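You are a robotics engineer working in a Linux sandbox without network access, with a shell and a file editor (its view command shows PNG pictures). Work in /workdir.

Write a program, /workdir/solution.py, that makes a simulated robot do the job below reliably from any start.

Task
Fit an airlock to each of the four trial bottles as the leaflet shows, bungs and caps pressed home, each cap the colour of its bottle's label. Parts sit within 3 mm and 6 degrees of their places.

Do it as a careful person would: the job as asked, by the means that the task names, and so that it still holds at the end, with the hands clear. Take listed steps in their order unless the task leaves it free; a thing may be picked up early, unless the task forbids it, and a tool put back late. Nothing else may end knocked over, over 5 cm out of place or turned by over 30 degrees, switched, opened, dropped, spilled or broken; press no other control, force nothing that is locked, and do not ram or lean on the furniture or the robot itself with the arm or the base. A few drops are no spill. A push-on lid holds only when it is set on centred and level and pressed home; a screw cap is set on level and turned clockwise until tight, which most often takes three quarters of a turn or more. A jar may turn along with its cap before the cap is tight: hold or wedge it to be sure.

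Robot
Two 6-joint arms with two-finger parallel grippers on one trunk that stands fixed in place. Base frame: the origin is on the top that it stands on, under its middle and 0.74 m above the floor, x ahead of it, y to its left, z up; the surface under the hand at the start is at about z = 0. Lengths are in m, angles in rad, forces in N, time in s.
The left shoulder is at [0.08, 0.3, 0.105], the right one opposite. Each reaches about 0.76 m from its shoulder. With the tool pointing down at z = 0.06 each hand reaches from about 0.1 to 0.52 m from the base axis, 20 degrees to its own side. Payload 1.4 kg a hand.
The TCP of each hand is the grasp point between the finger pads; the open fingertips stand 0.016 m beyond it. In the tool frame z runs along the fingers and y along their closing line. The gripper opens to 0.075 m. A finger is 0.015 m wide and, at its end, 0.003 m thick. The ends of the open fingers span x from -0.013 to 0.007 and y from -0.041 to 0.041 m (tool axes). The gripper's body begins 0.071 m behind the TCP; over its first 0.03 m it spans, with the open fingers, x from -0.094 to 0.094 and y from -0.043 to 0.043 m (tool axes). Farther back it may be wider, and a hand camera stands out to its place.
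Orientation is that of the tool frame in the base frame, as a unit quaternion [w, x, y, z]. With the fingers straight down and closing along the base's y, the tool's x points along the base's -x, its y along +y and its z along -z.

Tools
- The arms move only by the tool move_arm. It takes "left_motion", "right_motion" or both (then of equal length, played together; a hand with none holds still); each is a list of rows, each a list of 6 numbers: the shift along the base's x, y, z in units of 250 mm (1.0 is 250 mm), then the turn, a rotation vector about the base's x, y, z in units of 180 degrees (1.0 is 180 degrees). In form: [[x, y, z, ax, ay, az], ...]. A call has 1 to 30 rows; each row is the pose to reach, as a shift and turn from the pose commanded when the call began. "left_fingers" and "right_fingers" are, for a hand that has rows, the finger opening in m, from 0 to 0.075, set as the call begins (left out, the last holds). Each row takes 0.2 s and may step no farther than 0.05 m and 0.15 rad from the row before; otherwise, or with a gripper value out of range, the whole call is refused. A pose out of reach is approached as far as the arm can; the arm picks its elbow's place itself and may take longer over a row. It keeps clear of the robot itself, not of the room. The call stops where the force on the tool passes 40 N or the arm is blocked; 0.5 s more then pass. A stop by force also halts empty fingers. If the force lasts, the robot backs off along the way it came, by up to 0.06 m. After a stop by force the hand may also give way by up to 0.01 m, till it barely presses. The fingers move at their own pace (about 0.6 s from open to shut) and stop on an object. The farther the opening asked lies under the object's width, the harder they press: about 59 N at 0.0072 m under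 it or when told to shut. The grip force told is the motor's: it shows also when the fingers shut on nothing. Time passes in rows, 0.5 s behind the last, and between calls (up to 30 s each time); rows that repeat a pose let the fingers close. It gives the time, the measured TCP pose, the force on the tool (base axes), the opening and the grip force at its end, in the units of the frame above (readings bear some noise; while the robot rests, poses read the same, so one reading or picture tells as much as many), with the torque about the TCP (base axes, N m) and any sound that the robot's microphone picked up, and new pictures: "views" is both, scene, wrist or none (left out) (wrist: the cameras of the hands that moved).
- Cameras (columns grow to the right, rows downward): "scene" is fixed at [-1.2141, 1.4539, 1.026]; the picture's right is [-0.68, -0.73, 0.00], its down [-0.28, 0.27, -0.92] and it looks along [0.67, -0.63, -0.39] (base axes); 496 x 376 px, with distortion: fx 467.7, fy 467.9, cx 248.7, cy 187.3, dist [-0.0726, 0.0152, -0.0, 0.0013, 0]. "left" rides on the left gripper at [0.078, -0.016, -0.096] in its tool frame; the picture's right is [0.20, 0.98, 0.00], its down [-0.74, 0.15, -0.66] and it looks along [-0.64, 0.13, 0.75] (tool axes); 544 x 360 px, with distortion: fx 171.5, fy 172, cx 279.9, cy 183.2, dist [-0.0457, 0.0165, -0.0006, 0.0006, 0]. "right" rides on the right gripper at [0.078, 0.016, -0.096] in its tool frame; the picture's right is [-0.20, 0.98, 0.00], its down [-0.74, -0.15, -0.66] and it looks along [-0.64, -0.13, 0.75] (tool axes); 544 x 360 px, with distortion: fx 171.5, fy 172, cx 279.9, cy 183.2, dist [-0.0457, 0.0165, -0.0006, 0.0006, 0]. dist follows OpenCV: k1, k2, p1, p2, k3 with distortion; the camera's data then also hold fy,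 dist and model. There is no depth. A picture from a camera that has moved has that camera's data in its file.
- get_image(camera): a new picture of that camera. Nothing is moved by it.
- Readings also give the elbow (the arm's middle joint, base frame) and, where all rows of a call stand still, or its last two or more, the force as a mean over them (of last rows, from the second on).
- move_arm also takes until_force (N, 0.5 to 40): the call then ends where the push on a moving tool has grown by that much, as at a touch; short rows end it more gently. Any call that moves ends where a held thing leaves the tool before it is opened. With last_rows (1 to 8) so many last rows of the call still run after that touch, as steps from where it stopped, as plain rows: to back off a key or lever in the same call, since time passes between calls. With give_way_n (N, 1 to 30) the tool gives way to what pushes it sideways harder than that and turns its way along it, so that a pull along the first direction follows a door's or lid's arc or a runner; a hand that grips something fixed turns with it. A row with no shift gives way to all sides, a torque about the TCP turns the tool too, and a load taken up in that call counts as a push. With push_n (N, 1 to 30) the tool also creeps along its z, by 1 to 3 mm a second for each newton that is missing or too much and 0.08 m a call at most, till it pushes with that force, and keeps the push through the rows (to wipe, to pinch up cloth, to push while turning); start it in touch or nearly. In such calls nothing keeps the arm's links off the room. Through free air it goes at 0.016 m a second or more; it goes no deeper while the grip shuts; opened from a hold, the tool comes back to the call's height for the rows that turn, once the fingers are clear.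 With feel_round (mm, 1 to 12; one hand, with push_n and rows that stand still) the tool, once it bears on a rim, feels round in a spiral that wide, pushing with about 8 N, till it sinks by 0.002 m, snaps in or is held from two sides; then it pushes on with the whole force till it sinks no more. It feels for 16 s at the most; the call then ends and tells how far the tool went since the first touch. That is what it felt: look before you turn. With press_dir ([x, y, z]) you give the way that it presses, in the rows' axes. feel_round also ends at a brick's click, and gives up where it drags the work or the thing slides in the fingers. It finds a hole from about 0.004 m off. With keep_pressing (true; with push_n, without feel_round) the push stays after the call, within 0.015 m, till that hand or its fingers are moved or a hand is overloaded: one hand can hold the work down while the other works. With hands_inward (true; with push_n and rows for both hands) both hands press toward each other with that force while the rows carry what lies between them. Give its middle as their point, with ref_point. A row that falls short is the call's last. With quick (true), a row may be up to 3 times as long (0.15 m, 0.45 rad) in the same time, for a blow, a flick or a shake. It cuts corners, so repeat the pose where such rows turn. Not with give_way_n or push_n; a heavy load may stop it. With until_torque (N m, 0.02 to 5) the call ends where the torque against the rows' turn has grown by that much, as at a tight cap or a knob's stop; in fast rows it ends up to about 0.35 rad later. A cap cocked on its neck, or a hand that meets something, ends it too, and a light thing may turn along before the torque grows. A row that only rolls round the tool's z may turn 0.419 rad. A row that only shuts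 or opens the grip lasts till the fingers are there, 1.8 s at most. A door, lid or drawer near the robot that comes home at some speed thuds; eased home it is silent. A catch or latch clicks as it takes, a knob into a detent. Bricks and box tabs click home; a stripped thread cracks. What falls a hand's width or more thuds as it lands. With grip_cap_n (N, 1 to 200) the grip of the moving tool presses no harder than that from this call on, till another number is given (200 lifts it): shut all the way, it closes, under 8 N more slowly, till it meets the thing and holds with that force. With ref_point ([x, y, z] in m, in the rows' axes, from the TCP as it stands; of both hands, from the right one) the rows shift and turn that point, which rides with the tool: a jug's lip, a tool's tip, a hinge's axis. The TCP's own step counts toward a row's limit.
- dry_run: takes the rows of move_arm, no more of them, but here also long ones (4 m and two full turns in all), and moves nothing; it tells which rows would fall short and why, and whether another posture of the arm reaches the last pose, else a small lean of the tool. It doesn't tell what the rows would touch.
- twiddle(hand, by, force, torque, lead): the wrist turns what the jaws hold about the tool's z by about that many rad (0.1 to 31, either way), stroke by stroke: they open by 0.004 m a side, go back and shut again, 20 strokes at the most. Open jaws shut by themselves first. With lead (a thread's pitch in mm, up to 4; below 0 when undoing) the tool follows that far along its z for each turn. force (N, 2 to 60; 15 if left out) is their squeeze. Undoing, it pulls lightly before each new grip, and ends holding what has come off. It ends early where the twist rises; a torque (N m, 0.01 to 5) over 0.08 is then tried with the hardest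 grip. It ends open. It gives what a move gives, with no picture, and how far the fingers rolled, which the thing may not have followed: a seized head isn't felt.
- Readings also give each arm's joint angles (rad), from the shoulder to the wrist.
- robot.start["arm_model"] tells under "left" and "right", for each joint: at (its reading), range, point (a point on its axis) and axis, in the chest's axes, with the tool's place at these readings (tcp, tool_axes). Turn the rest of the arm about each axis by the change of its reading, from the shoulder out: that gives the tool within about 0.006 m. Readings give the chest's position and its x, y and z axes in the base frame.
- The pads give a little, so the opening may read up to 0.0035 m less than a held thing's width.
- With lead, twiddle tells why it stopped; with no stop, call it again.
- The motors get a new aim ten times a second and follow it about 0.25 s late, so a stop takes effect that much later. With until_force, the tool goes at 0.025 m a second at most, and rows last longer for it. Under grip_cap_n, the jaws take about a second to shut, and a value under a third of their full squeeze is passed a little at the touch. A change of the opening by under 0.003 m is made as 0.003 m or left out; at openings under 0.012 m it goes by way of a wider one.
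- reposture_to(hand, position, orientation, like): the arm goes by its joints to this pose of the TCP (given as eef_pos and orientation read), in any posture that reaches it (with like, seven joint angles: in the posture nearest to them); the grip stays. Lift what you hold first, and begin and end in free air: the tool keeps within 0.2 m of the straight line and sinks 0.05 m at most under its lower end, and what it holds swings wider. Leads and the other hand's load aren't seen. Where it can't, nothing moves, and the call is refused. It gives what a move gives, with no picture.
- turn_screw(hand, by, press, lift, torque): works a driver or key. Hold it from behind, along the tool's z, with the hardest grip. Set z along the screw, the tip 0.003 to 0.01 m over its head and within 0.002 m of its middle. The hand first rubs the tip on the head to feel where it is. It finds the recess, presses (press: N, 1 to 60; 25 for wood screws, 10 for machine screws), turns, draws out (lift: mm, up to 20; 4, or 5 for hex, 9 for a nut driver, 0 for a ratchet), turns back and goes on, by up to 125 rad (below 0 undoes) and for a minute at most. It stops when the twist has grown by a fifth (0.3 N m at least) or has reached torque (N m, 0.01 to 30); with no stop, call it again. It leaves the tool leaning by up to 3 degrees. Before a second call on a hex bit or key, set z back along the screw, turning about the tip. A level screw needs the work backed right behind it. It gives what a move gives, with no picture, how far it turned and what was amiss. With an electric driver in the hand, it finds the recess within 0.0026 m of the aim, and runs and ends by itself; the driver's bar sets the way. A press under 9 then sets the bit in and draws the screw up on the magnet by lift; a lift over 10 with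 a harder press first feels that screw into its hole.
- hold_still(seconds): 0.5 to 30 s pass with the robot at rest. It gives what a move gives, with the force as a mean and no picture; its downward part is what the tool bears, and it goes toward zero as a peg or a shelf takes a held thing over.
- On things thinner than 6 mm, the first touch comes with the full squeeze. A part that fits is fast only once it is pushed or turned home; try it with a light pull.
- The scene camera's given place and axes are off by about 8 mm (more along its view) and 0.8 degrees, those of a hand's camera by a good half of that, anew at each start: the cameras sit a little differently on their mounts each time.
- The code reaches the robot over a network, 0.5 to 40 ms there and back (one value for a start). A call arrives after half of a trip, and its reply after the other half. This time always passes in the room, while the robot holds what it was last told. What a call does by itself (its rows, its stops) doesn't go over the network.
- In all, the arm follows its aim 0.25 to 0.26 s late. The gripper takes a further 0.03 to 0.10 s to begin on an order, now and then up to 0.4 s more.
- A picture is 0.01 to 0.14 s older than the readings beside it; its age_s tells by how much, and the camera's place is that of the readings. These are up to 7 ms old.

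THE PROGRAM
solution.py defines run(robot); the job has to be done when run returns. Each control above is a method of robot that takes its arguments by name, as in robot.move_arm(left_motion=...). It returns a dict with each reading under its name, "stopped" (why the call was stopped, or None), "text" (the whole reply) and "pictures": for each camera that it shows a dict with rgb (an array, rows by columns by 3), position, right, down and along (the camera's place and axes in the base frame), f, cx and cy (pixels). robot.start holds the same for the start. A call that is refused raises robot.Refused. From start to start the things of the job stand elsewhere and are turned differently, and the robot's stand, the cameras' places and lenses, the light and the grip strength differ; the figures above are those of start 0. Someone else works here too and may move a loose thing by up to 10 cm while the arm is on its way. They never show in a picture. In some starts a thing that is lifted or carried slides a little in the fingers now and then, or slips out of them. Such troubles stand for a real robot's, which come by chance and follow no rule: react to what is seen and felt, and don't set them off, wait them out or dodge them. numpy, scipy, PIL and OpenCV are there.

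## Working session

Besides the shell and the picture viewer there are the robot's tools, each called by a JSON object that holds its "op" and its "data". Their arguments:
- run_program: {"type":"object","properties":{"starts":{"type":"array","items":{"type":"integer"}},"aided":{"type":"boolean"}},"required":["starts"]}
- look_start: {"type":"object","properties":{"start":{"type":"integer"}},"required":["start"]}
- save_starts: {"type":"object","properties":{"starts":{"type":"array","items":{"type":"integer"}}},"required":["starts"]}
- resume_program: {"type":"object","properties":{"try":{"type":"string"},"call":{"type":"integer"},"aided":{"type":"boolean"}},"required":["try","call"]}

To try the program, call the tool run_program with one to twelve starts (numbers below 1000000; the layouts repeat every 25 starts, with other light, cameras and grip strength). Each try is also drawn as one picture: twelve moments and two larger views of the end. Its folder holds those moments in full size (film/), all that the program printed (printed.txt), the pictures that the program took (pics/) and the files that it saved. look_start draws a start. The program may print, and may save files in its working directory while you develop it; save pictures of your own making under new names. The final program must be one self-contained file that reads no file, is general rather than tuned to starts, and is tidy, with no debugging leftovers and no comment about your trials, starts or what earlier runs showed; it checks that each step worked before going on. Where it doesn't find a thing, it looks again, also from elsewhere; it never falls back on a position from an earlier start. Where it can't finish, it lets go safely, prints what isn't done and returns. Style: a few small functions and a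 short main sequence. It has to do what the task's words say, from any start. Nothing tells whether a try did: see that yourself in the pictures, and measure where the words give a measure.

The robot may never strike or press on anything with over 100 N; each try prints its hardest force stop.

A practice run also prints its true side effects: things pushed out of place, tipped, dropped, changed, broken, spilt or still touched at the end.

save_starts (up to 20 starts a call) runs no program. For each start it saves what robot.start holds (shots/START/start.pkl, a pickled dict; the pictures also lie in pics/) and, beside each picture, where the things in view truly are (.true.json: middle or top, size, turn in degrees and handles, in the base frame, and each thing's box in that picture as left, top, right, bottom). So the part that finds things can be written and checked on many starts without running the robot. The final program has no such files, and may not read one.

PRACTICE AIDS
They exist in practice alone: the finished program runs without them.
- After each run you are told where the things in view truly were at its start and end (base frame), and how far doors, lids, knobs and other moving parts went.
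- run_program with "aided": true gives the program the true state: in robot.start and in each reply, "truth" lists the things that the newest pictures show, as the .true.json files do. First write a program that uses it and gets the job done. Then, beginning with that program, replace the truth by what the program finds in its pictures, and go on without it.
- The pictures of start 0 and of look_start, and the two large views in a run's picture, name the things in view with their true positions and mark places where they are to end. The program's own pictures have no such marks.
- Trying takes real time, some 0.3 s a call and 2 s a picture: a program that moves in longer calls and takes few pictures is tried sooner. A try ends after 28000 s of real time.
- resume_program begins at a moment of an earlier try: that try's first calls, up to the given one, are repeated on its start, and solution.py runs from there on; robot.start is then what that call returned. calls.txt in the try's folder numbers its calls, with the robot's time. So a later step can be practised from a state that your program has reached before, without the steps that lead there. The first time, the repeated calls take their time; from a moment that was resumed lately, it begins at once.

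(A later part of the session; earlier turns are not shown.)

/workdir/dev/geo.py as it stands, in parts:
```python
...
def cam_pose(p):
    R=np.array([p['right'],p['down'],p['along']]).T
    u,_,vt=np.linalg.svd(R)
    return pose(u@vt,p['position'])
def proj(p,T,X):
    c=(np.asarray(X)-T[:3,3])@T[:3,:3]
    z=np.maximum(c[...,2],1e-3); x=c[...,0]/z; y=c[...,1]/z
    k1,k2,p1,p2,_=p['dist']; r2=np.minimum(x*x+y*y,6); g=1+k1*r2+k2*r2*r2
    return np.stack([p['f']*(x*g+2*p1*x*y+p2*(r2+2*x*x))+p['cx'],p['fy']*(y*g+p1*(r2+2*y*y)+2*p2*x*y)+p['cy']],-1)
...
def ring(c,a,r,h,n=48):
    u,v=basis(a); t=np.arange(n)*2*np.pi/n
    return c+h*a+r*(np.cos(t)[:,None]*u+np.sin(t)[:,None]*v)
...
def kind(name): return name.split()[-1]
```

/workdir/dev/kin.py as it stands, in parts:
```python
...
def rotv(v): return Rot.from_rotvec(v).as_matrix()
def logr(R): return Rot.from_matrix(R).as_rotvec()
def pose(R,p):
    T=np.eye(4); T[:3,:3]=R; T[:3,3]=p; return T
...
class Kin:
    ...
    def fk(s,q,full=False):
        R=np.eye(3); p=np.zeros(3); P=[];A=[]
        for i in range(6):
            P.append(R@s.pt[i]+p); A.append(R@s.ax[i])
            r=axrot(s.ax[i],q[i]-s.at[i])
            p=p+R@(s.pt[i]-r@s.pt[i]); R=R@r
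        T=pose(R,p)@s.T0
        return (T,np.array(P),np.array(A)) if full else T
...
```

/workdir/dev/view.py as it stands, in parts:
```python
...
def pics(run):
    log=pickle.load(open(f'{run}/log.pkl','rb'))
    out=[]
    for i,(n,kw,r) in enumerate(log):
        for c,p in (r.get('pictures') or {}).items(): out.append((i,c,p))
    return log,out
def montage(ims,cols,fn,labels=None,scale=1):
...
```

View /workdir/tmp/a.png

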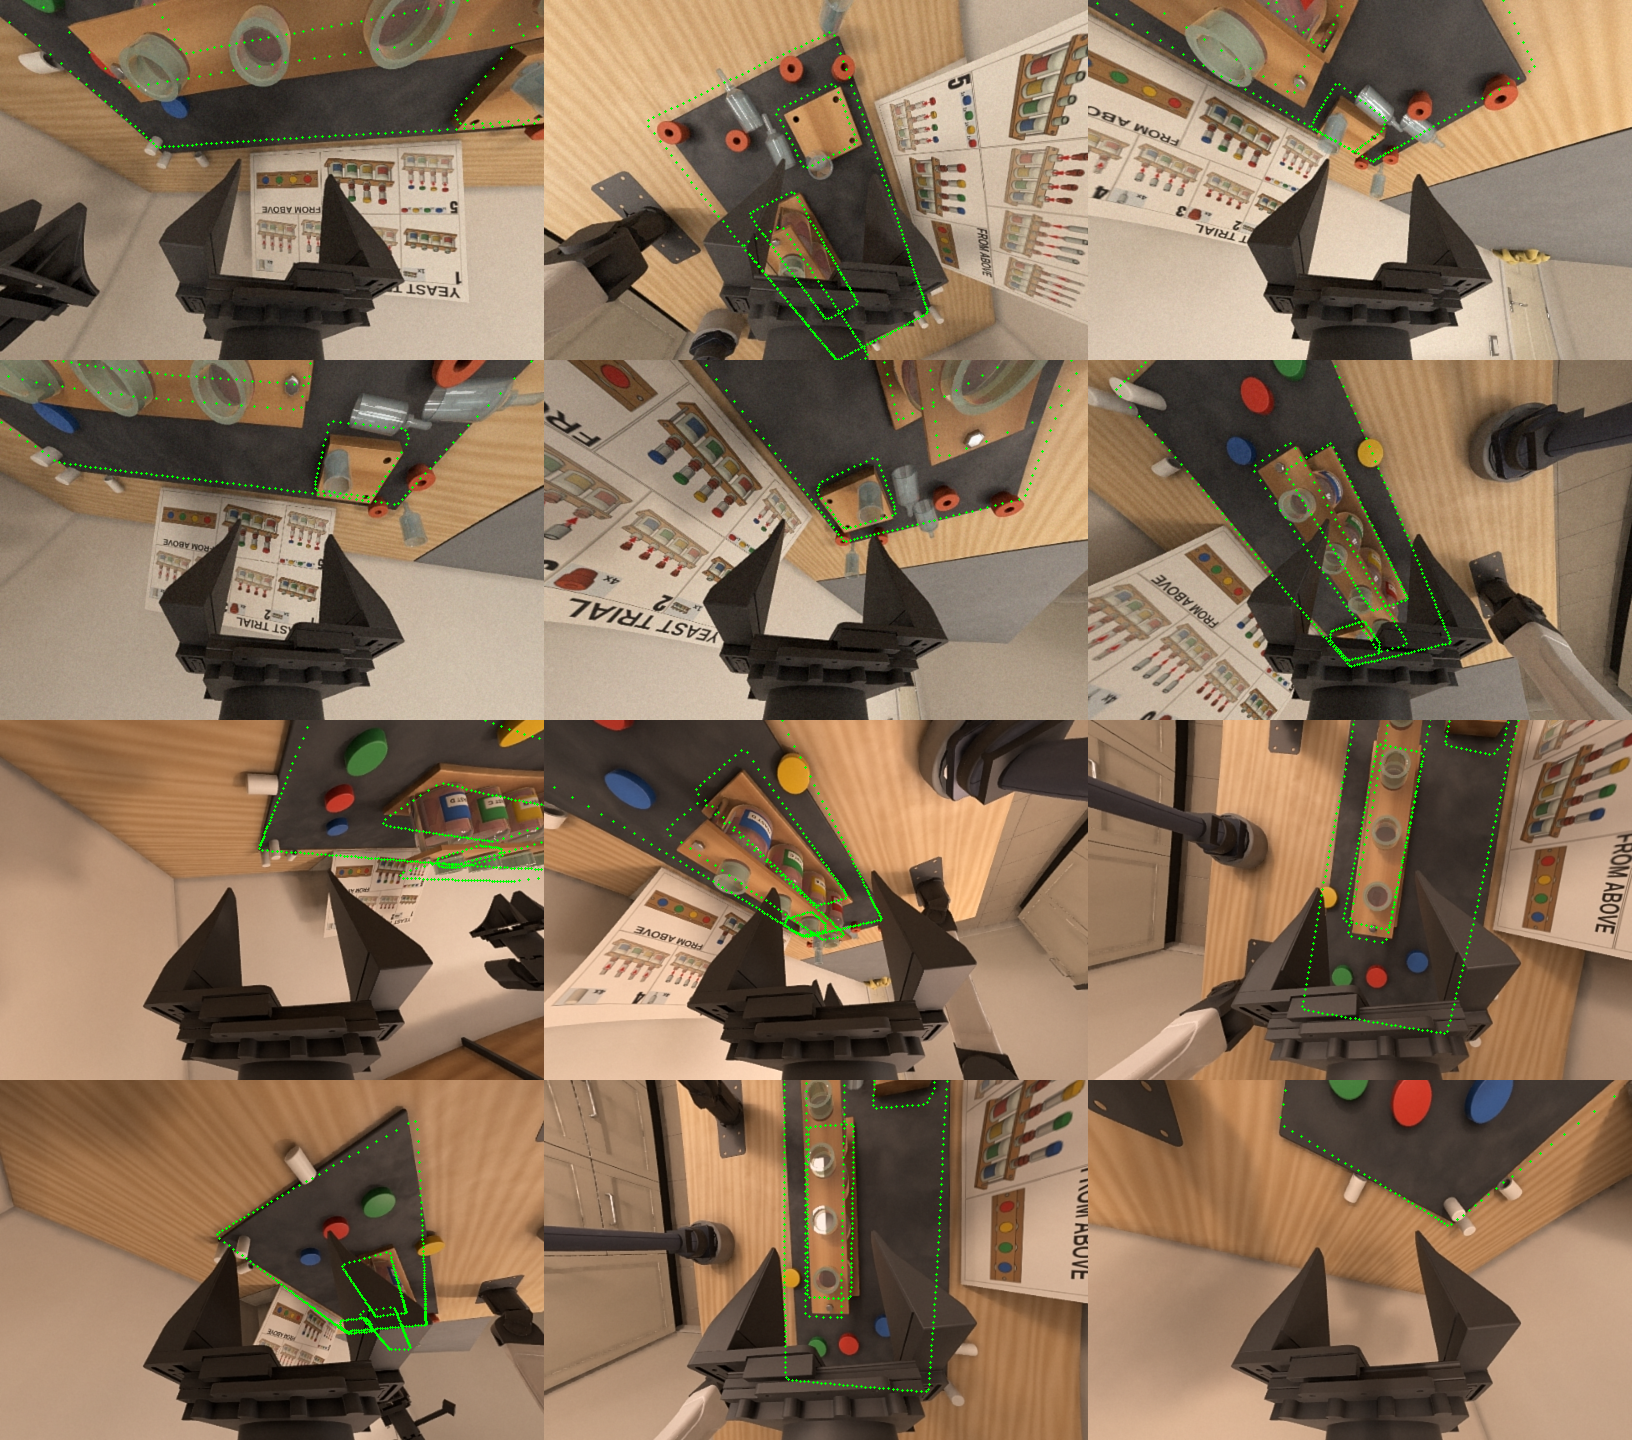

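```bash
cd /workdir; cat > dev/edge.py <<'E'
from geo import *
from scipy.spatial import ConvexHull
class Piece:
    def __init__(s,pts):
        s.pts=np.asarray(pts,float); h=ConvexHull(s.pts); s.eq=h.equations
        f,k=np.nonzero(h.neighbors>np.arange(len(h.neighbors))[:,None]); g=h.neighbors[f,k]
        keep=np.einsum('ij,ij->i',s.eq[f,:3],s.eq[g,:3])<0.99999
        f,g,k=f[keep],g[keep],k[keep]
        s.faces=np.c_[f,g]; s.ends=np.c_[h.simplices[f,(k+1)%3],h.simplices[f,(k+2)%3]]
        s.planes=np.unique(s.eq.round(7),axis=0)
    def outline(s,eye,step):
        front=s.eq[:,:3]@eye+s.eq[:,3]>0
        on=front[s.faces[:,0]]!=front[s.faces[:,1]]
        ends=s.ends[on]; a,b=s.pts[ends[:,0]],s.pts[ends[:,1]]
        out=s.eq[s.faces[on],:3].sum(1)
        n=np.cross(a-eye,b-eye); n*=np.sign(np.sum(n*out,1))[:,None]/np.linalg.norm(n,axis=1)[:,None]
        ua,ub=[(v-eye)/np.linalg.norm(v-eye,axis=1)[:,None] for v in(a,b)]
        ang=np.arccos(np.clip(np.sum(ua*ub,1),-1,1))
        cum=np.r_[0,np.cumsum(ang)]; t=np.arange(step/2,cum[-1],step); i=np.searchsorted(cum,t)-1
        w=(t-cum[i])/ang[i]
        da,db=np.linalg.norm(a-eye,axis=1)[i],np.linalg.norm(b-eye,axis=1)[i]
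        sa,sb=np.sin((1-w)*ang[i])/da,np.sin(w*ang[i])/db; w=sb/(sa+sb)
        return a[i]+w[:,None]*(b-a)[i],n[i],ends[i],w
    def hides(s,eye,P,far=0.995):
        d=(P-eye)@s.planes[:,:3].T; e=s.planes[:,:3]@eye+s.planes[:,3]
        with np.errstate(divide='ignore',invalid='ignore'): t=-e/d
        t0=np.where(d<0,t,0).max(1); t1=np.where(d>0,t,np.inf).min(1)
        return (t0<t1)&(t0<far)&(t1>0)
def lathe(prof,n=40):
    return np.vstack([ring(np.zeros(3),np.array([0,0,1.]),r,h,n) for r,h in prof])
def boxpts(c,half,z0,z1):
    return np.array([[c[0]+a*half[0],c[1]+b*half[1],z] for a in(-1,1) for b in(-1,1) for z in(z0,z1)])
def sample(img,uv):
    return cv2.remap(img,uv[...,0].astype(np.float32),uv[...,1].astype(np.float32),cv2.INTER_LINEAR,borderMode=cv2.BORDER_REPLICATE)
def normals2d(p,T,P,N):
    d=P-T[:3,3]; t=np.cross(N,d); t/=np.linalg.norm(t,axis=1)[:,None]
    uv=proj(p,T,P); tt=proj(p,T,P+1e-4*t)-uv; n=np.c_[tt[:,1],-tt[:,0]]; n/=np.linalg.norm(n,axis=1)[:,None]+1e-12
    return uv,n*np.sign(np.sum(n*(proj(p,T,P+1e-4*N)-uv),1))[:,None]
def search(img,like,uv,n,reach,sign=1):
    s=np.arange(-reach-2,reach+2.01,0.5); g=uv[:,None]+s[None,:,None]*n[:,None]
    C=sample(img,g); G=np.linalg.norm(C[:,6:-2]-C[:,2:-6],axis=2) if False else np.linalg.norm(C[:,5:-3]-C[:,3:-5],axis=2)
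    if like is not None:
        L=sample(like,g); G=G*np.clip(sign*(L[:,:-8]-L[:,8:])*2,0,1)
    s=s[4:-4]; sc=np.sqrt(G)*np.exp(-0.5*(s/reach)**2)
    k=np.clip(sc.argmax(1),1,len(s)-2); i=np.arange(len(k))
    k=np.clip(k+np.argmax([G[i,k-1],G[i,k],G[i,k+1]],axis=0)-1,1,len(s)-2)
    a,b,c=G[i,k-1],G[i,k],G[i,k+1]
    ok=(b>=a)&(b>=c)&(b>6)
    return s[k]+0.5*np.clip(0.5*(a-c)/np.minimum(a-2*b+c,-1e-6),-.5,.5),np.where(ok,np.clip(b/20,0,1),0)
E
cat > tmp/ba.py <<'E'
import sys; sys.path.insert(0,'dev')
from edge import *; from view import *
import scipy.sparse as sp
np.set_printoptions(precision=2,suppress=True,linewidth=170)
run,mx,my,rx,ry=sys.argv[1],*map(float,sys.argv[2:6])
log,ps=pics(run); st=log[0][2]
K={h:Kin(st['arm_model'][h],st['chest position']) for h in('left','right')}
G=dict(mx=mx,my=my,mw=.16,ml=.38,mz=.009,rx=rx,ry=ry,bw=.046,bl=.175,bz=.019,tx=0,tw=.027,tl=.175,tz0=.117,tz1=.125,kx=.075,ky=.26,kw=.05,kl=.05,kz=.036,nr=.0175,ni=.0135,nz=.146,pitch=.08,
       bungr=.016,bungh=0.,plug1=.013,plug0=.011,capr=.0205,cupr=.011,cupt=.0105)
names=list(G); g0=np.array([G[k] for k in names]); gs=np.array([.0002 if k in('mx','my','mw','ml','mz','kz','nz') else .005 for k in names])
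truth={}
for _,_,r in log:
    for t in r.get('truth',[]): truth[tuple(t['centre'])]=t
up=[t for t in truth.values() if t['tilt']==0 and kind(t['name']) in('bung','cap','cup')]
def world(g):
    G=dict(zip(names,g)); W=[]
    W.append(('mat',boxpts((G['mx'],G['my']),(G['mw'],G['ml']),0,G['mz'])))
    W.append(('wood',boxpts((G['rx'],G['ry']),(G['bw'],G['bl']),G['mz'],G['bz'])))
    W.append(('wood',boxpts((G['rx']+G['tx'],G['ry']),(G['tw'],G['tl']),G['tz0'],G['tz1'])))
    W.append(('wood',boxpts((G['mx']+G['kx'],G['my']+G['ky']),(G['kw'],G['kl']),G['mz'],G['kz'])))
    for k in range(4):
        c=[G['rx'],G['ry']+(k-1.5)*G['pitch'],0]
        W.append(('neck',lathe([(G['nr'],G['tz1']+.003),(G['nr'],G['nz'])])+c))
        W.append(('mouth',lathe([(G['ni'],G['nz']),(G['ni'],G['nz']+.0001)])+c))
        W.append(('hide',lathe([(.034,.02),(.034,.1),(.018,.115)],12)+c))
    for t in up:
        k=kind(t['name']); c=np.array(t['centre']); base=0.009 if t['foot_top_z'][0]>.004 else 0; c[2]=base
        if k=='bung': W+=[('bung',lathe([(G['bungr'],.0155+G['bungh']),(G['bungr'],.031)])+c),('bung',lathe([(G['plug0'],0),(G['plug1'],.0155)])+c)]
        if k=='cap': W.append(('cap',lathe([(G['capr'],0),(G['capr'],.015)])+c))
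        if k=='cup': W.append(('cup',lathe([(G['cupr'],0),(G['cupt'],.038)])+c))
    return W
V=[]
for i,c,p in ps:
    if c=='scene': continue
    img=cv2.GaussianBlur(p['rgb'].astype(np.float32),(0,0),0.7); l=np.log(img+12)
    V.append(dict(c=c,p=p,T0=cam_pose(p),q=np.array(log[i][2][c+'_joint angles'])[J],img=img,i=i,
       wood=np.clip((img[...,0]-.8*img[...,2]-10)/70,0,1),bung=np.clip((l[...,0]-l[...,1]-.3)/.4,0,1)))
own={}
for c in K:
    m=np.percentile([v['p']['rgb'].max(2) for v in V if v['c']==c],80,axis=0)<105; m[:130]=0
    own[c]=cv2.dilate(m.astype(np.uint8),np.ones((7,7)))
def campose(v,a,d):
    k=K[v['c']]; T=k.fk(v['q']+a[:6])@np.linalg.inv(k.fk(v['q']))@v['T0']@pose(rotv(a[9:12]),a[6:9])
    return pose(rotv(d[3:])@T[:3,:3],T[:3,3]+d[:3])
A={c:np.zeros(12) for c in K}; As=np.r_[[.03]*6,[.006]*3,[.008]*3]; g=g0.copy(); D=np.zeros((len(V),6))
ng=len(g)
for it,(reach,ds,geo) in enumerate([(24,.1,0),(18,.1,0),(14,.1,0),(10,.2,1),(8,.3,1),(6,.6,1),(5,1,1),(4,1,1),(3,2,1),(3,2,1),(2,3,1),(2,3,1)]):
    W=world(g); pieces=[Piece(x) for _,x in W]; dW=[]
    for j in range(ng):
        e=g.copy(); e[j]+=1e-4; dW.append([(b[1]-a[1])/1e-4 for a,b in zip(W,world(e))])
    dW=[np.array([d[k] for d in dW]) for k in range(len(W))]
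    n=ng+24+6*len(V); H=np.zeros((n,n)); B=np.zeros(n); allr=[]
    for vi,v in enumerate(V):
        a=A[v['c']]; T=campose(v,a,D[vi]); eye=T[:3,3]; Ps=[];Ns=[];Rs=[];Ws=[];Js=[];Es=[]
        for k,((kd,_),pc) in enumerate(zip(W,pieces)):
            if kd=='hide' or (reach>10 and kd not in('mat','wood')): continue
            P,N,ends,w=pc.outline(eye,0.03 if kd in('mat','wood') else 0.015)
            if not len(P): continue
            c=(P-eye)@T[:3,:3]; uv,nn=normals2d(v['p'],T,P,N)
            ok=(c[:,2]>0.02)&(uv[:,0]>3)&(uv[:,0]<540)&(uv[:,1]>3)&(uv[:,1]<356)&(np.hypot(c[:,0],c[:,1])<2.3*c[:,2])
            ok[ok]=own[v['c']][uv[ok,1].astype(int),uv[ok,0].astype(int)]==0
            for j,o in enumerate(pieces):
                if j!=k and j>0 and W[j][0]!='mouth' and ok.any(): ok[ok]=~o.hides(eye,P[ok])
            if not ok.any(): continue
            P,uv,nn,ends,w=P[ok],uv[ok],nn[ok],ends[ok],w[ok]
            s,wt=search(v['img'],{'mat':v['wood'],'wood':v['wood'],'bung':v['bung']}.get(kd),uv,nn,reach,-1 if kd=='mat' else 1)
            dP=dW[k][:,ends[:,0]]*(1-w)[:,None]+dW[k][:,ends[:,1]]*w[:,None]
            Ps.append(P);Ns.append(nn);Rs.append(s);Ws.append(wt);Js.append(dP);Es.append(uv)
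        if not Ps: v['H']=np.zeros((6,6)); continue
        P,nn,r,wt,uv=map(np.concatenate,(Ps,Ns,Rs,Ws,Es)); dP=np.concatenate(Js,1)
        jp=np.stack([np.sum((proj(v['p'],T,P+1e-5*e)-uv)*nn,1)/1e-5 for e in np.eye(3)],1)
        jc=np.c_[-jp,np.cross(jp,P-eye)]
        ja=[]
        for e in np.eye(12):
            U=campose(v,a+1e-5*e,D[vi]); ja.append(np.r_[U[:3,3]-eye,logr(U[:3,:3]@T[:3,:3].T)]/1e-5)
        Jm=np.c_[np.einsum('gij,ij->ig',dP,jp)*geo,jc@np.array(ja).T,jc]
        if not geo: Jm[:,[5,6]]=np.einsum('gij,ij->ig',dP,jp)[:,[5,6]]
        sg=max(0.4,reach/4); wt=wt/(1+(r/sg)**2)**2/sg**2/3
        idx=np.r_[:ng,ng+(12 if v['c']=='right' else 0)+np.arange(12),ng+24+6*vi+np.arange(6)]
        H[np.ix_(idx,idx)]+=Jm.T@(Jm*wt[:,None]); B[idx]+=Jm.T@(wt*r); allr.append(r[wt>0])
        v['dbg']=(uv,nn,r,wt); v['H']=jc.T@(jc*wt[:,None]); v['T']=T
    x=np.r_[g-g0,A['left'],A['right'],D.ravel()]; sig=np.r_[gs,As,As,np.tile(np.r_[[.002]*3,[.01]*3]*ds,len(V))]
    dx=np.linalg.solve(H+np.diag(sig**-2),B-x/sig**2)*(1.5 if reach>5 else 1)
    g+=dx[:ng]; A['left']+=dx[ng:ng+12]; A['right']+=dx[ng+12:ng+24]; D+=dx[ng+24:].reshape(-1,6)
    r=np.concatenate(allr); print(reach,len(r),np.median(np.abs(r)).round(2),(np.abs(r)<1).mean().round(2))
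print({k:round(1000*x,1) for k,x in zip(names,g.tolist())})
for c in K: print(c,np.degrees(A[c][:6]),1000*A[c][6:9],np.degrees(A[c][9:]))
print('dev',1000*D[:,:3].std(0),np.degrees(D[:,3:].std(0)))
pickle.dump([dict(c=v['c'],q=v['q'],T0=v['T0'],T=campose(v,A[v['c']],D[i]),H=v['H'],i=v['i']) for i,v in enumerate(V)],open(run+'/true_cams.pkl','wb'))
ims=[]
for k in [3,5,12,16,47,52]:
    v=V[k]; im=cv2.resize(v['p']['rgb'],None,fx=1.5,fy=1.5)
    for u,n_,r,w in zip(*v['dbg']): cv2.circle(im,tuple(int(x) for x in (u+.5)*1.5),1,(0,255,0) if w>0 and abs(r)<0.7 else (255,0,0),-1)
    ims.append(im)
montage(ims,2,'tmp/a.png')
E
time python3 tmp/ba.py runs/005_start1 .355 .05 .295 0
```

```text
24 9415 5.96 0.08
18 9583 1.83 0.3
14 9367 0.75 0.6
10 23746 1.29 0.43
8 22918 0.81 0.56
6 21831 0.54 0.64
5 21220 0.38 0.71
4 20454 0.32 0.77
3 19442 0.27 0.84
3 19535 0.25 0.84
2 18227 0.22 0.92
2 18218 0.2 0.92
{'mx': 355.0, 'my': 49.9, 'mw': 159.5, 'ml': 379.6, 'mz': 8.4, 'rx': 295.3, 'ry': 1.7, 'bw': 45.4, 'bl': 175.9, 'bz': 23.0, 'tx': -0.0, 'tw': 28.1, 'tl': 175.3, 'tz0': 113.1, 'tz1': 121.0, 'kx': 75.5, 'ky': 260.6, 'kw': 48.6, 'kl': 48.8, 'kz': 36.2, 'nr': 16.3, 'ni': 14.9, 'nz': 145.7, 'pitch': 80.6, 'bungr': 16.3, 'bungh': -0.3, 'plug1': 14.9, 'plug0': 11.2, 'capr': 20.1, 'cupr': 10.5, 'cupt': 10.4}
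left [-0.37  0.23 -0.1   0.77 -0.56 -0.67] [ -3.85  -3.7  -10.71] [-0.03 -0.14  0.02]
right [-0.78  0.79 -0.45  1.19 -1.04  3.26] [1.69 0.59 1.32] [-0.25 -0.14  0.16]
dev [1.   1.23 0.96] [0.23 0.2  0.15]
real	0m25.475s
user	0m33.570s
sys	0m0.546s
```

View /workdir/tmp/a.png

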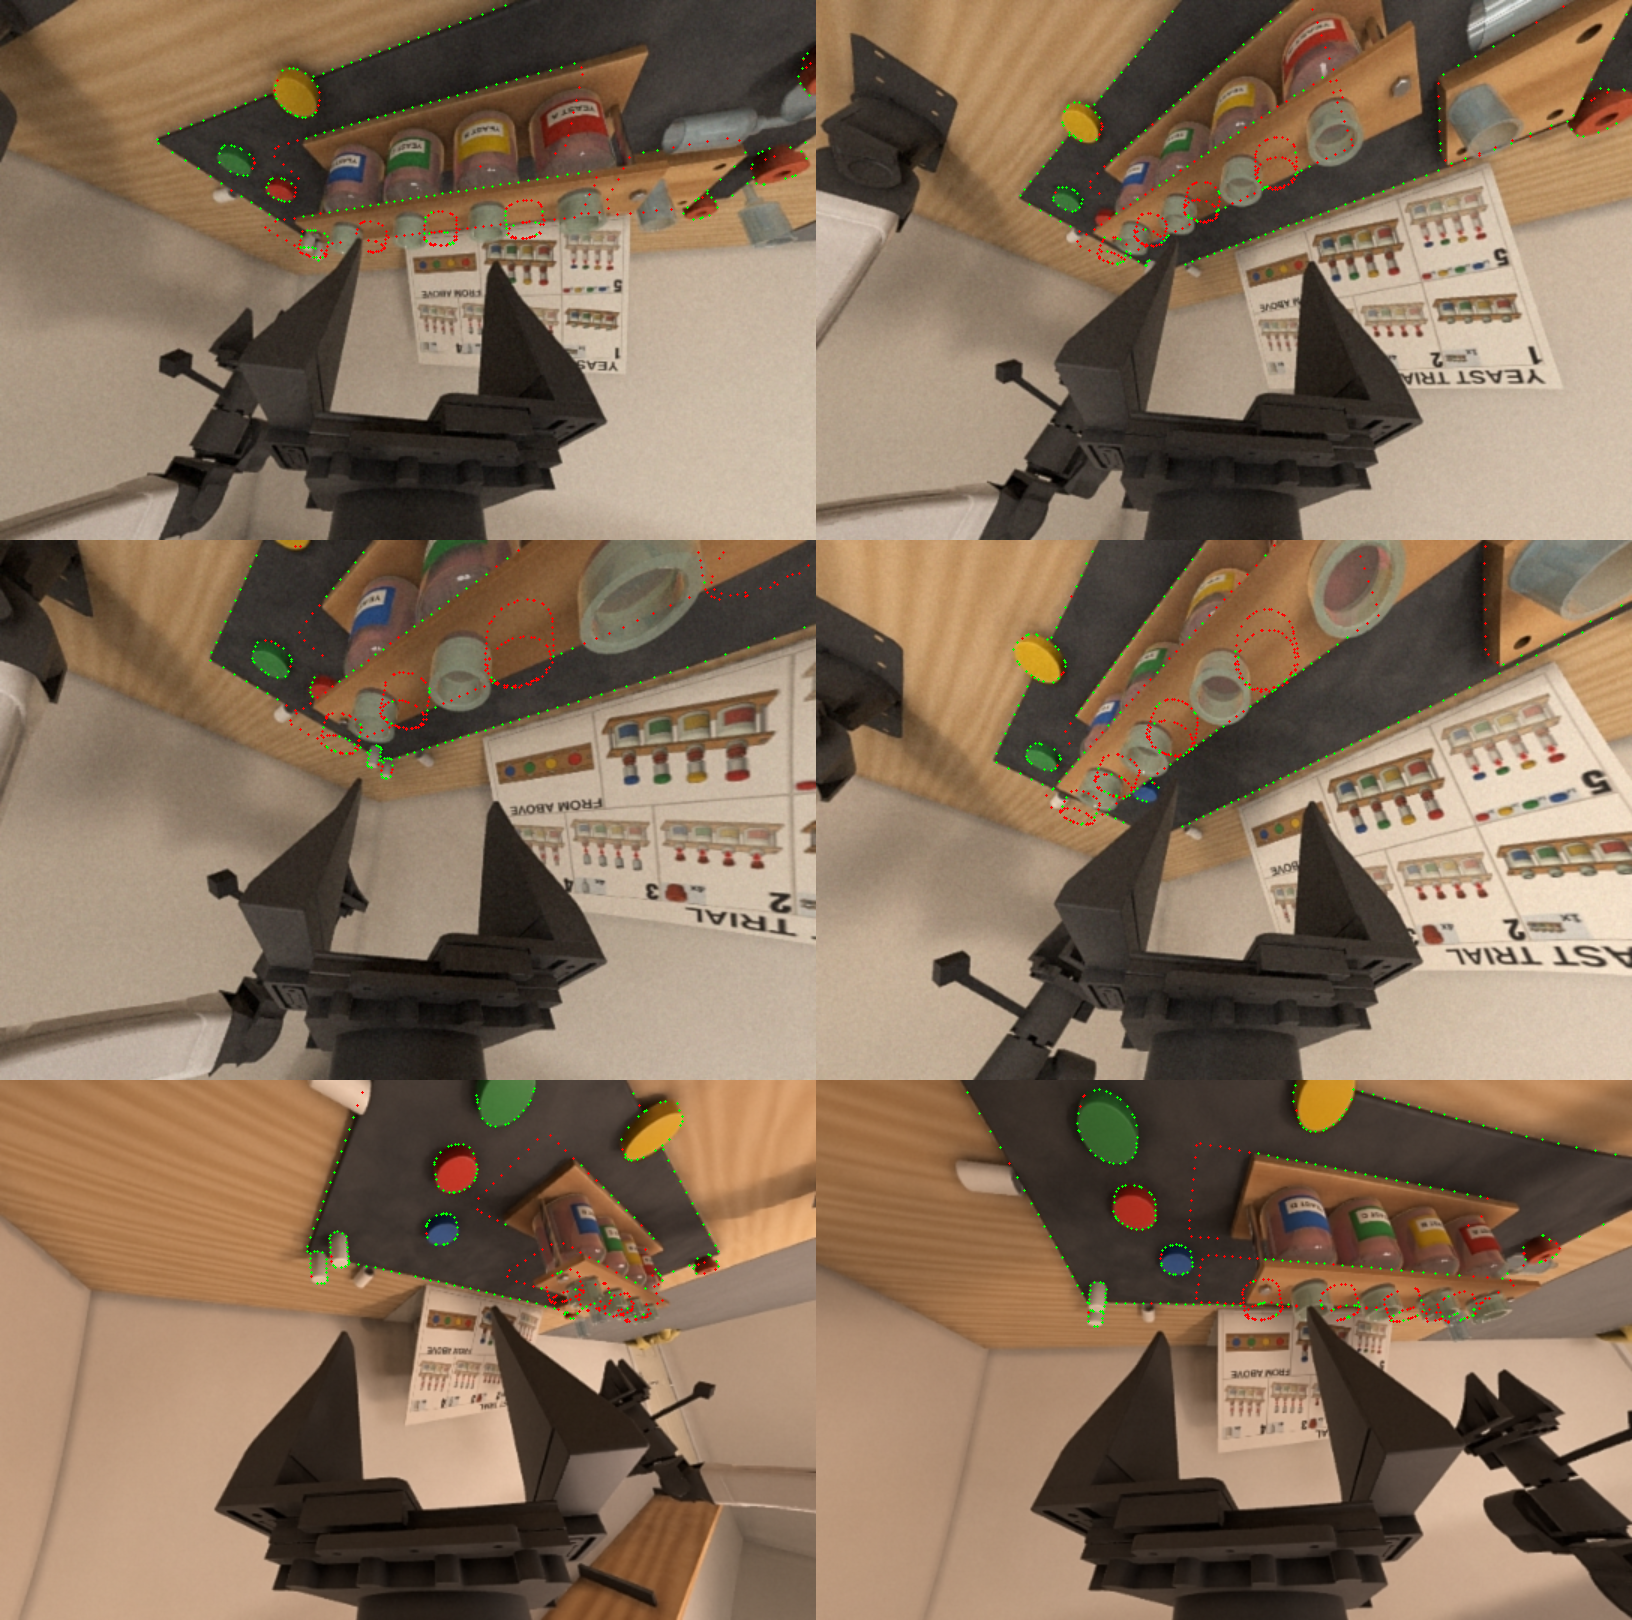

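```bash
cd /workdir; python3 tmp/ba.py runs/005_start10 .355 -.05 .295 -.05 | tail -5; python3 tmp/ba.py runs/005_start21 .305 -.05 .245 -.05 | tail -5;  python3 tmp/ba.py runs/005_start1 .355 .05 .295 0.05 | tail -5; python3 -c "
import cv2; a=cv2.imread('tmp/a.png'); cv2.imwrite('tmp/a.png',a[:850])"
```

```text
2 21858 0.27 0.92
{'mx': 354.9, 'my': -50.0, 'mw': 159.2, 'ml': 379.7, 'mz': 8.4, 'rx': 295.4, 'ry': -49.3, 'bw': 45.4, 'bl': 174.3, 'bz': 21.1, 'tx': -0.6, 'tw': 27.9, 'tl': 175.1, 'tz0': 113.8, 'tz1': 122.1, 'kx': 75.4, 'ky': 260.5, 'kw': 48.8, 'kl': 48.6, 'kz': 36.1, 'nr': 17.9, 'ni': 14.2, 'nz': 146.0, 'pitch': 80.3, 'bungr': 16.2, 'bungh': -1.5, 'plug1': 13.6, 'plug0': 11.3, 'capr': 20.3, 'cupr': 10.9, 'cupt': 10.6}
left [ 0.81 -1.72  0.79 -1.84  0.43  2.09] [ 3.94 -4.54 -1.29] [-0.08 -0.08 -0.33]
right [-1.2   1.18 -0.6   1.62 -3.15 -3.05] [-3.29  1.    3.14] [-0.45 -0.05 -0.27]
dev [2.02 2.45 2.07] [0.4  0.26 0.2 ]
2 20121 0.27 0.88
{'mx': 304.9, 'my': -50.2, 'mw': 159.6, 'ml': 379.7, 'mz': 8.5, 'rx': 245.0, 'ry': -49.0, 'bw': 45.9, 'bl': 172.0, 'bz': 21.0, 'tx': 0.2, 'tw': 28.6, 'tl': 174.6, 'tz0': 117.2, 'tz1': 120.0, 'kx': 75.7, 'ky': 260.1, 'kw': 48.8, 'kl': 49.1, 'kz': 36.1, 'nr': 17.2, 'ni': 14.3, 'nz': 145.4, 'pitch': 80.2, 'bungr': 16.3, 'bungh': -0.1, 'plug1': 13.9, 'plug0': 11.2, 'capr': 20.2, 'cupr': 10.5, 'cupt': 10.8}
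left [ 1.55  0.63  0.3   0.14  2.65 -4.64] [ 4.08 -1.94 -2.38] [0.04 0.01 0.38]
right [ 0.39 -2.69  2.87 -3.8   0.17  2.23] [-0.42 -1.12 -5.77] [-0.45 -0.22  0.01]
dev [2.45 2.61 2.1 ] [0.45 0.36 0.24]
2 25041 0.22 0.93
{'mx': 354.9, 'my': 49.9, 'mw': 159.4, 'ml': 379.5, 'mz': 8.4, 'rx': 295.2, 'ry': 50.0, 'bw': 45.3, 'bl': 174.5, 'bz': 21.5, 'tx': -0.5, 'tw': 27.5, 'tl': 174.5, 'tz0': 113.0, 'tz1': 122.9, 'kx': 75.5, 'ky': 260.6, 'kw': 48.7, 'kl': 48.8, 'kz': 36.1, 'nr': 18.0, 'ni': 13.6, 'nz': 146.1, 'pitch': 80.0, 'bungr': 16.2, 'bungh': -0.5, 'plug1': 14.9, 'plug0': 11.1, 'capr': 20.1, 'cupr': 10.6, 'cupt': 10.3}
left [-0.41  0.17 -0.07  0.77 -0.59 -0.72] [ -3.72  -3.93 -10.35] [-0.03 -0.15  0.01]
right [-0.91  0.59 -0.24  1.16 -1.14  3.14] [1.74 1.03 1.83] [-0.21 -0.15  0.14]
dev [1.14 1.38 0.79] [0.21 0.18 0.16]
```

View /workdir/tmp/a.png

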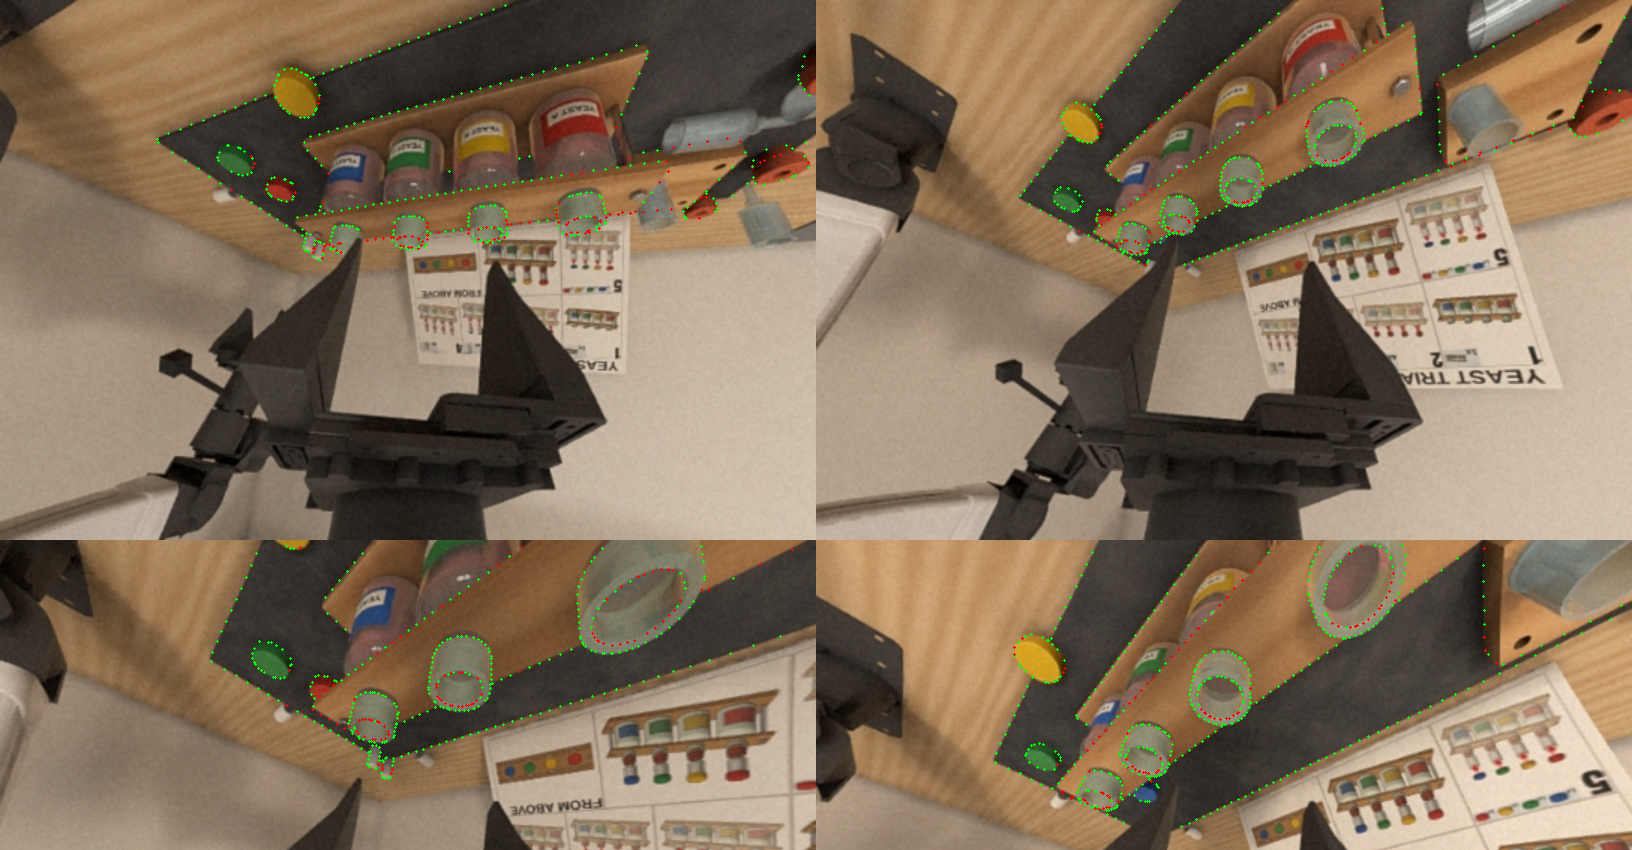

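```bash
cd /workdir; cat > tmp/err.py <<'E'
import sys; sys.path.insert(0,'dev')
from geo import *; from view import *
from scipy.optimize import least_squares
np.set_printoptions(precision=2,suppress=True,linewidth=190)
def grav(k,q):
    T,P,A=k.fk(q,True)
    ms=[((P[1]+P[2])/2,1.4,2),((P[2]+P[3])/2,1.0,3),((P[3]+P[4])/2,.45,4),(P[4],.4,5),(T[:3,3]+T[:3,:3]@[-.035,0,-.09],.7,6)]
    return np.array([sum(m*A[j]@np.cross(c-P[j],[0,0,-9.8]) for c,m,l in ms if l>j) for j in range(6)])
for run in sys.argv[1:]:
    log=pickle.load(open(run+'/log.pkl','rb')); st=log[0][2]; V=pickle.load(open(run+'/true_cams.pkl','rb'))
    for c in('left','right'):
        k=Kin(st['arm_model'][c],st['chest position']); W=[v for v in V if v['c']==c]
        for v in W:
            C=np.linalg.inv(v['H']+np.diag(np.r_[[1/.006**2]*3,[1/.03**2]*3]))+np.diag(np.r_[[.0004**2]*3,[.001**2]*3])
            v['L']=np.linalg.cholesky(np.linalg.inv(C)).T; v['g']=grav(k,v['q']); v['M']=np.linalg.inv(k.fk(v['q']))@v['T0']
            j=v['i']-1
            v['dir']=np.sign(v['q']-np.array(log[j][2][c+'_joint angles'])[J]) if j>=0 else np.zeros(6)
        qm=np.mean([v['q'] for v in W],0)
        blocks={'off':(6,.05),'mount':(6,.008),'grav':(6,.01),'gain':(6,.03),'back':(6,.01),'gsign':(6,.01),'base':(6,.01),'sin':(12,.03),'sin2':(12,.02)}
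        def res(x,use,raw=False):
            b={};i=0
            for u in use: b[u]=x[i:i+blocks[u][0]]*blocks[u][1]; i+=blocks[u][0]
            z=lambda n:b.get(n,np.zeros(blocks[n][0])); out=[]
            for v in W:
                q=v['q']+z('off')+z('grav')*v['g']+z('gain')*(v['q']-qm)+z('back')*v['dir']+z('gsign')*np.tanh(v['g']/.05)+z('sin')[:6]*np.sin(v['q'])+z('sin')[6:]*np.cos(v['q'])+z('sin2')[:6]*np.sin(2*v['q'])+z('sin2')[6:]*np.cos(2*v['q'])
                T=pose(rotv(z('base')[3:]),z('base')[:3])@k.fk(q)@v['M']@pose(rotv(z('mount')[3:]),z('mount')[:3])
                e=np.r_[T[:3,3]-v['T'][:3,3],logr(T[:3,:3]@v['T'][:3,:3].T)]; out.append(e if raw else v['L']@e)
            return (np.array(out),b) if raw else np.r_[np.ravel(out),x]
        print(run,c)
        for extra in [[],['grav'],['gain'],['back'],['gsign'],['base'],['sin'],['sin2'],['grav','gain'],['grav','sin'],['grav','sin','back','gsign']]:
            use=['off','mount']+extra; n=sum(blocks[u][0] for u in use)
            o=least_squares(res,np.zeros(n),args=(use,),loss='soft_l1',max_nfev=12); e,b=res(o.x,use,True)
            print('  ',extra,round(o.cost),1000*np.median(abs(e[:,:3]),0)*1.5,np.degrees(np.median(abs(e[:,3:]),0))*1.5,*[np.degrees(b[u]) for u in extra[:2]])
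E
time python3 tmp/err.py runs/005_start21 runs/005_start10 2>&1 | cut -c1-200
```

```text
runs/005_start21 left
   [] 630 [2.55 3.13 1.36] [0.65 0.41 0.19]
   ['grav'] 626 [2.44 2.98 1.53] [0.66 0.47 0.18] [ 0.    0.02  0.26  0.04  0.11 -0.03]
   ['gain'] 580 [1.79 2.99 1.72] [0.67 0.46 0.29] [-0.56  0.39  0.32 -0.45 -0.64 -0.03]
   ['back'] 578 [2.59 3.11 1.39] [0.68 0.41 0.12] [-0.21  0.01 -0.    0.    0.01 -0.09]
   ['gsign'] 627 [2.64 3.08 1.39] [0.69 0.42 0.19] [-0.    0.03  0.01  0.02  0.06 -0.47]
   ['base'] 146 [0.85 0.9  0.57] [0.12 0.16 0.22] [ 0.39 -0.41 -0.47 -0.02 -1.34 -0.13]
   ['sin'] 559 [1.89 2.8  1.62] [0.73 0.43 0.18] [-0.27  0.47  0.16  0.43  0.74 -0.06  1.11 -0.12 -0.41  0.68  0.9  -0.36]
   ['sin2'] 558 [1.61 3.   1.69] [0.75 0.42 0.23] [-0.17  0.28 -0.2   0.73  0.32 -0.06  0.4  -0.26 -0.2  -0.73 -0.16 -0.22]
   ['grav', 'gain'] 572 [2.14 2.85 1.82] [0.7  0.38 0.31] [ 0.    0.14  0.43  0.42 -0.36 -0.36] [-0.57 -0.53  0.48  0.38 -1.19 -0.01]
   ['grav', 'sin'] 551 [1.97 2.63 1.83] [0.74 0.43 0.23] [-0.    0.1   0.47  0.34 -0.59 -0.38] [-0.39 -0.13  0.28  2.02  0.71 -0.09  0.92 -0.74 -0.51  0.1   1.24 -0.45]
   ['grav', 'sin', 'back', 'gsign'] 493 [2.25 2.3  1.66] [0.79 0.51 0.22] [-0.    0.12  0.59  0.26 -0.68 -0.03] [-1.08 -0.29  0.12  2.6   0.59 -0.26 -0.39 -0.79 -0.36  0.55  0.71 -0.7 ]
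runs/005_start21 right
   [] 691 [2.44 5.   2.9 ] [0.24 0.43 0.22]
   ['grav'] 538 [2.72 4.67 1.74] [0.27 0.36 0.23] [-0.    0.2  -0.14 -0.12  0.68  0.04]
   ['gain'] 460 [1.66 2.94 2.14] [0.29 0.29 0.46] [ 0.76  1.78  0.19 -0.02 -0.54  0.01]
   ['back'] 671 [2.63 4.68 2.72] [0.25 0.39 0.2 ] [-0.02  0.14 -0.01 -0.06  0.05  0.05]
   ['gsign'] 622 [3.11 3.86 2.68] [0.28 0.32 0.24] [ 0.   -0.08  0.09  0.41  0.26 -0.62]
   ['base'] 225 [1.24 1.77 1.2 ] [0.21 0.26 0.18] [-0.63 -0.1  -0.11 -0.42 -0.02 -0.14]
   ['sin'] 452 [1.62 2.6  1.84] [0.27 0.29 0.43] [ 0.8   1.93  0.79 -1.05 -0.03  0.08 -0.46 -0.5  -0.13 -0.31  0.34  0.23]
   ['sin2'] 439 [2.08 2.69 1.64] [0.22 0.29 0.27] [ 0.38  1.21 -0.27 -0.46  0.09  0.05 -0.43 -0.03 -0.08  0.34 -0.09  0.1 ]
   ['grav', 'gain'] 443 [2.12 3.14 1.59] [0.21 0.39 0.42] [-0.    0.14  0.18  0.11  0.26  0.04] [ 0.71  0.98  0.46  0.98 -0.03  0.02]
   ['grav', 'sin'] 435 [2.12 3.08 1.61] [0.21 0.3  0.28] [0.   0.17 0.18 0.05 0.24 0.07] [ 0.64  0.84  0.32 -0.98  0.38  0.09 -0.86 -0.8  -0.48 -1.17  0.07  0.18]
   ['grav', 'sin', 'back', 'gsign'] 410 [1.88 3.15 1.54] [0.23 0.28 0.27] [ 0.    0.15  0.27 -0.07  0.03  0.01] [ 0.69  0.82  0.33 -1.02 -0.34  0.13 -0.71 -0.82 -0.36 -1.39 -0.54  0.19]
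runs/005_start10 left
   [] 577 [2.82 3.29 2.93] [0.5  0.47 0.25]
   ['grav'] 475 [1.56 3.38 2.13] [0.41 0.4  0.24] [ 0.    0.18 -0.05  0.33  1.1  -0.02]
   ['gain'] 426 [1.67 2.08 1.66] [0.41 0.43 0.38] [ 0.62  1.4   0.04 -0.59 -0.96  0.05]
   ['back'] 568 [2.78 3.42 2.75] [0.44 0.41 0.27] [-0.03  0.05 -0.07 -0.03 -0.04 -0.03]
   ['gsign'] 566 [2.66 3.54 2.95] [0.27 0.5  0.22] [ 0.   -0.05  0.02 -0.09  0.25  0.47]
   ['base'] 144 [0.62 1.27 0.61] [0.28 0.16 0.18] [-0.51  0.12 -0.3   0.41 -0.53  0.12]
   ['sin'] 420 [1.66 2.15 1.69] [0.39 0.39 0.37] [ 0.74  1.47  0.6   1.5   1.07  0.05  0.13  0.46 -0.    1.08  1.1   0.03]
   ['sin2'] 414 [1.83 2.08 1.6 ] [0.36 0.36 0.32] [ 0.35  0.82 -0.01  1.42  0.64 -0.04 -0.16  0.4  -0.14 -1.41 -0.32  0.05]
   ['grav', 'gain'] 424 [1.73 2.02 1.81] [0.39 0.38 0.39] [-0.    0.29 -0.53 -0.   -0.01  0.28] [ 0.62 -0.98  0.07 -1.07 -0.91  0.06]
   ['grav', 'sin'] 418 [1.6  2.03 1.74] [0.4  0.37 0.38] [-0.    0.23 -0.36  0.05  0.    0.21] [ 0.71 -0.45  0.8   2.14  1.1   0.06  0.07  0.32 -0.01  1.51  1.07  0.04]
   ['grav', 'sin', 'back', 'gsign'] 392 [1.81 2.59 1.58] [0.49 0.41 0.3 ] [-0.    0.12 -0.23  0.03  0.04  0.04] [ 0.8   0.49  0.5   0.53  1.26  0.1  -0.26  0.1  -0.03  0.84  1.44 -0.07]
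runs/005_start10 right
   [] 471 [1.61 1.93 1.34] [0.39 0.25 0.19]
   ['grav'] 410 [1.3  1.87 1.23] [0.29 0.16 0.21] [-0.   -0.06 -0.45  1.48 -0.65 -0.04]
   ['gain'] 395 [1.58 1.5  1.31] [0.28 0.16 0.19] [-0.28 -1.44 -1.13 -0.84  0.42 -0.1 ]
   ['back'] 415 [1.79 1.35 1.25] [0.35 0.21 0.08] [-0.17 -0.15 -0.12 -0.02 -0.04 -0.05]
   ['gsign'] 455 [1.75 1.88 1.49] [0.25 0.19 0.2 ] [ 0.    0.05 -0.04  0.21 -0.22  0.22]
   ['base'] 155 [0.68 0.87 0.48] [0.1  0.16 0.19] [ 0.54 -0.11 -0.38 -0.01 -1.08  0.07]
   ['sin'] 377 [1.41 1.43 1.44] [0.26 0.17 0.18] [-0.39 -1.46 -1.1   0.33 -1.12 -0.2  -0.6  -0.15  1.08  1.19 -0.57 -0.09]
   ['sin2'] 367 [1.48 1.14 1.26] [0.25 0.17 0.24] [-0.22 -0.77  0.53  0.74 -0.29 -0.28 -0.05 -0.08  0.4  -0.4   0.22  0.06]
   ['grav', 'gain'] 380 [1.22 1.67 1.47] [0.25 0.14 0.21] [-0.    0.31 -0.24  0.98 -1.48 -0.13] [-0.27 -3.57 -0.76 -0.19 -0.31 -0.09]
   ['grav', 'sin'] 368 [1.28 1.48 1.23] [0.22 0.15 0.19] [-0.   -0.06 -0.01  0.81 -0.13 -0.05] [-0.39 -0.67 -1.22  0.34 -1.41 -0.18 -0.55 -0.24  0.72  0.46 -0.52 -0.09]
   ['grav', 'sin', 'back', 'gsign'] 316 [1.25 0.98 1.27] [0.29 0.15 0.15] [ 0.    0.04 -0.01  1.01 -0.8  -0.03] [-0.23 -1.3  -1.51  1.2   0.68 -0.3   0.06  0.47  0.58  0.28  0.91 -0.24]
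real	1m22.389s
user	1m25.743s
sys	0m0.142s
```

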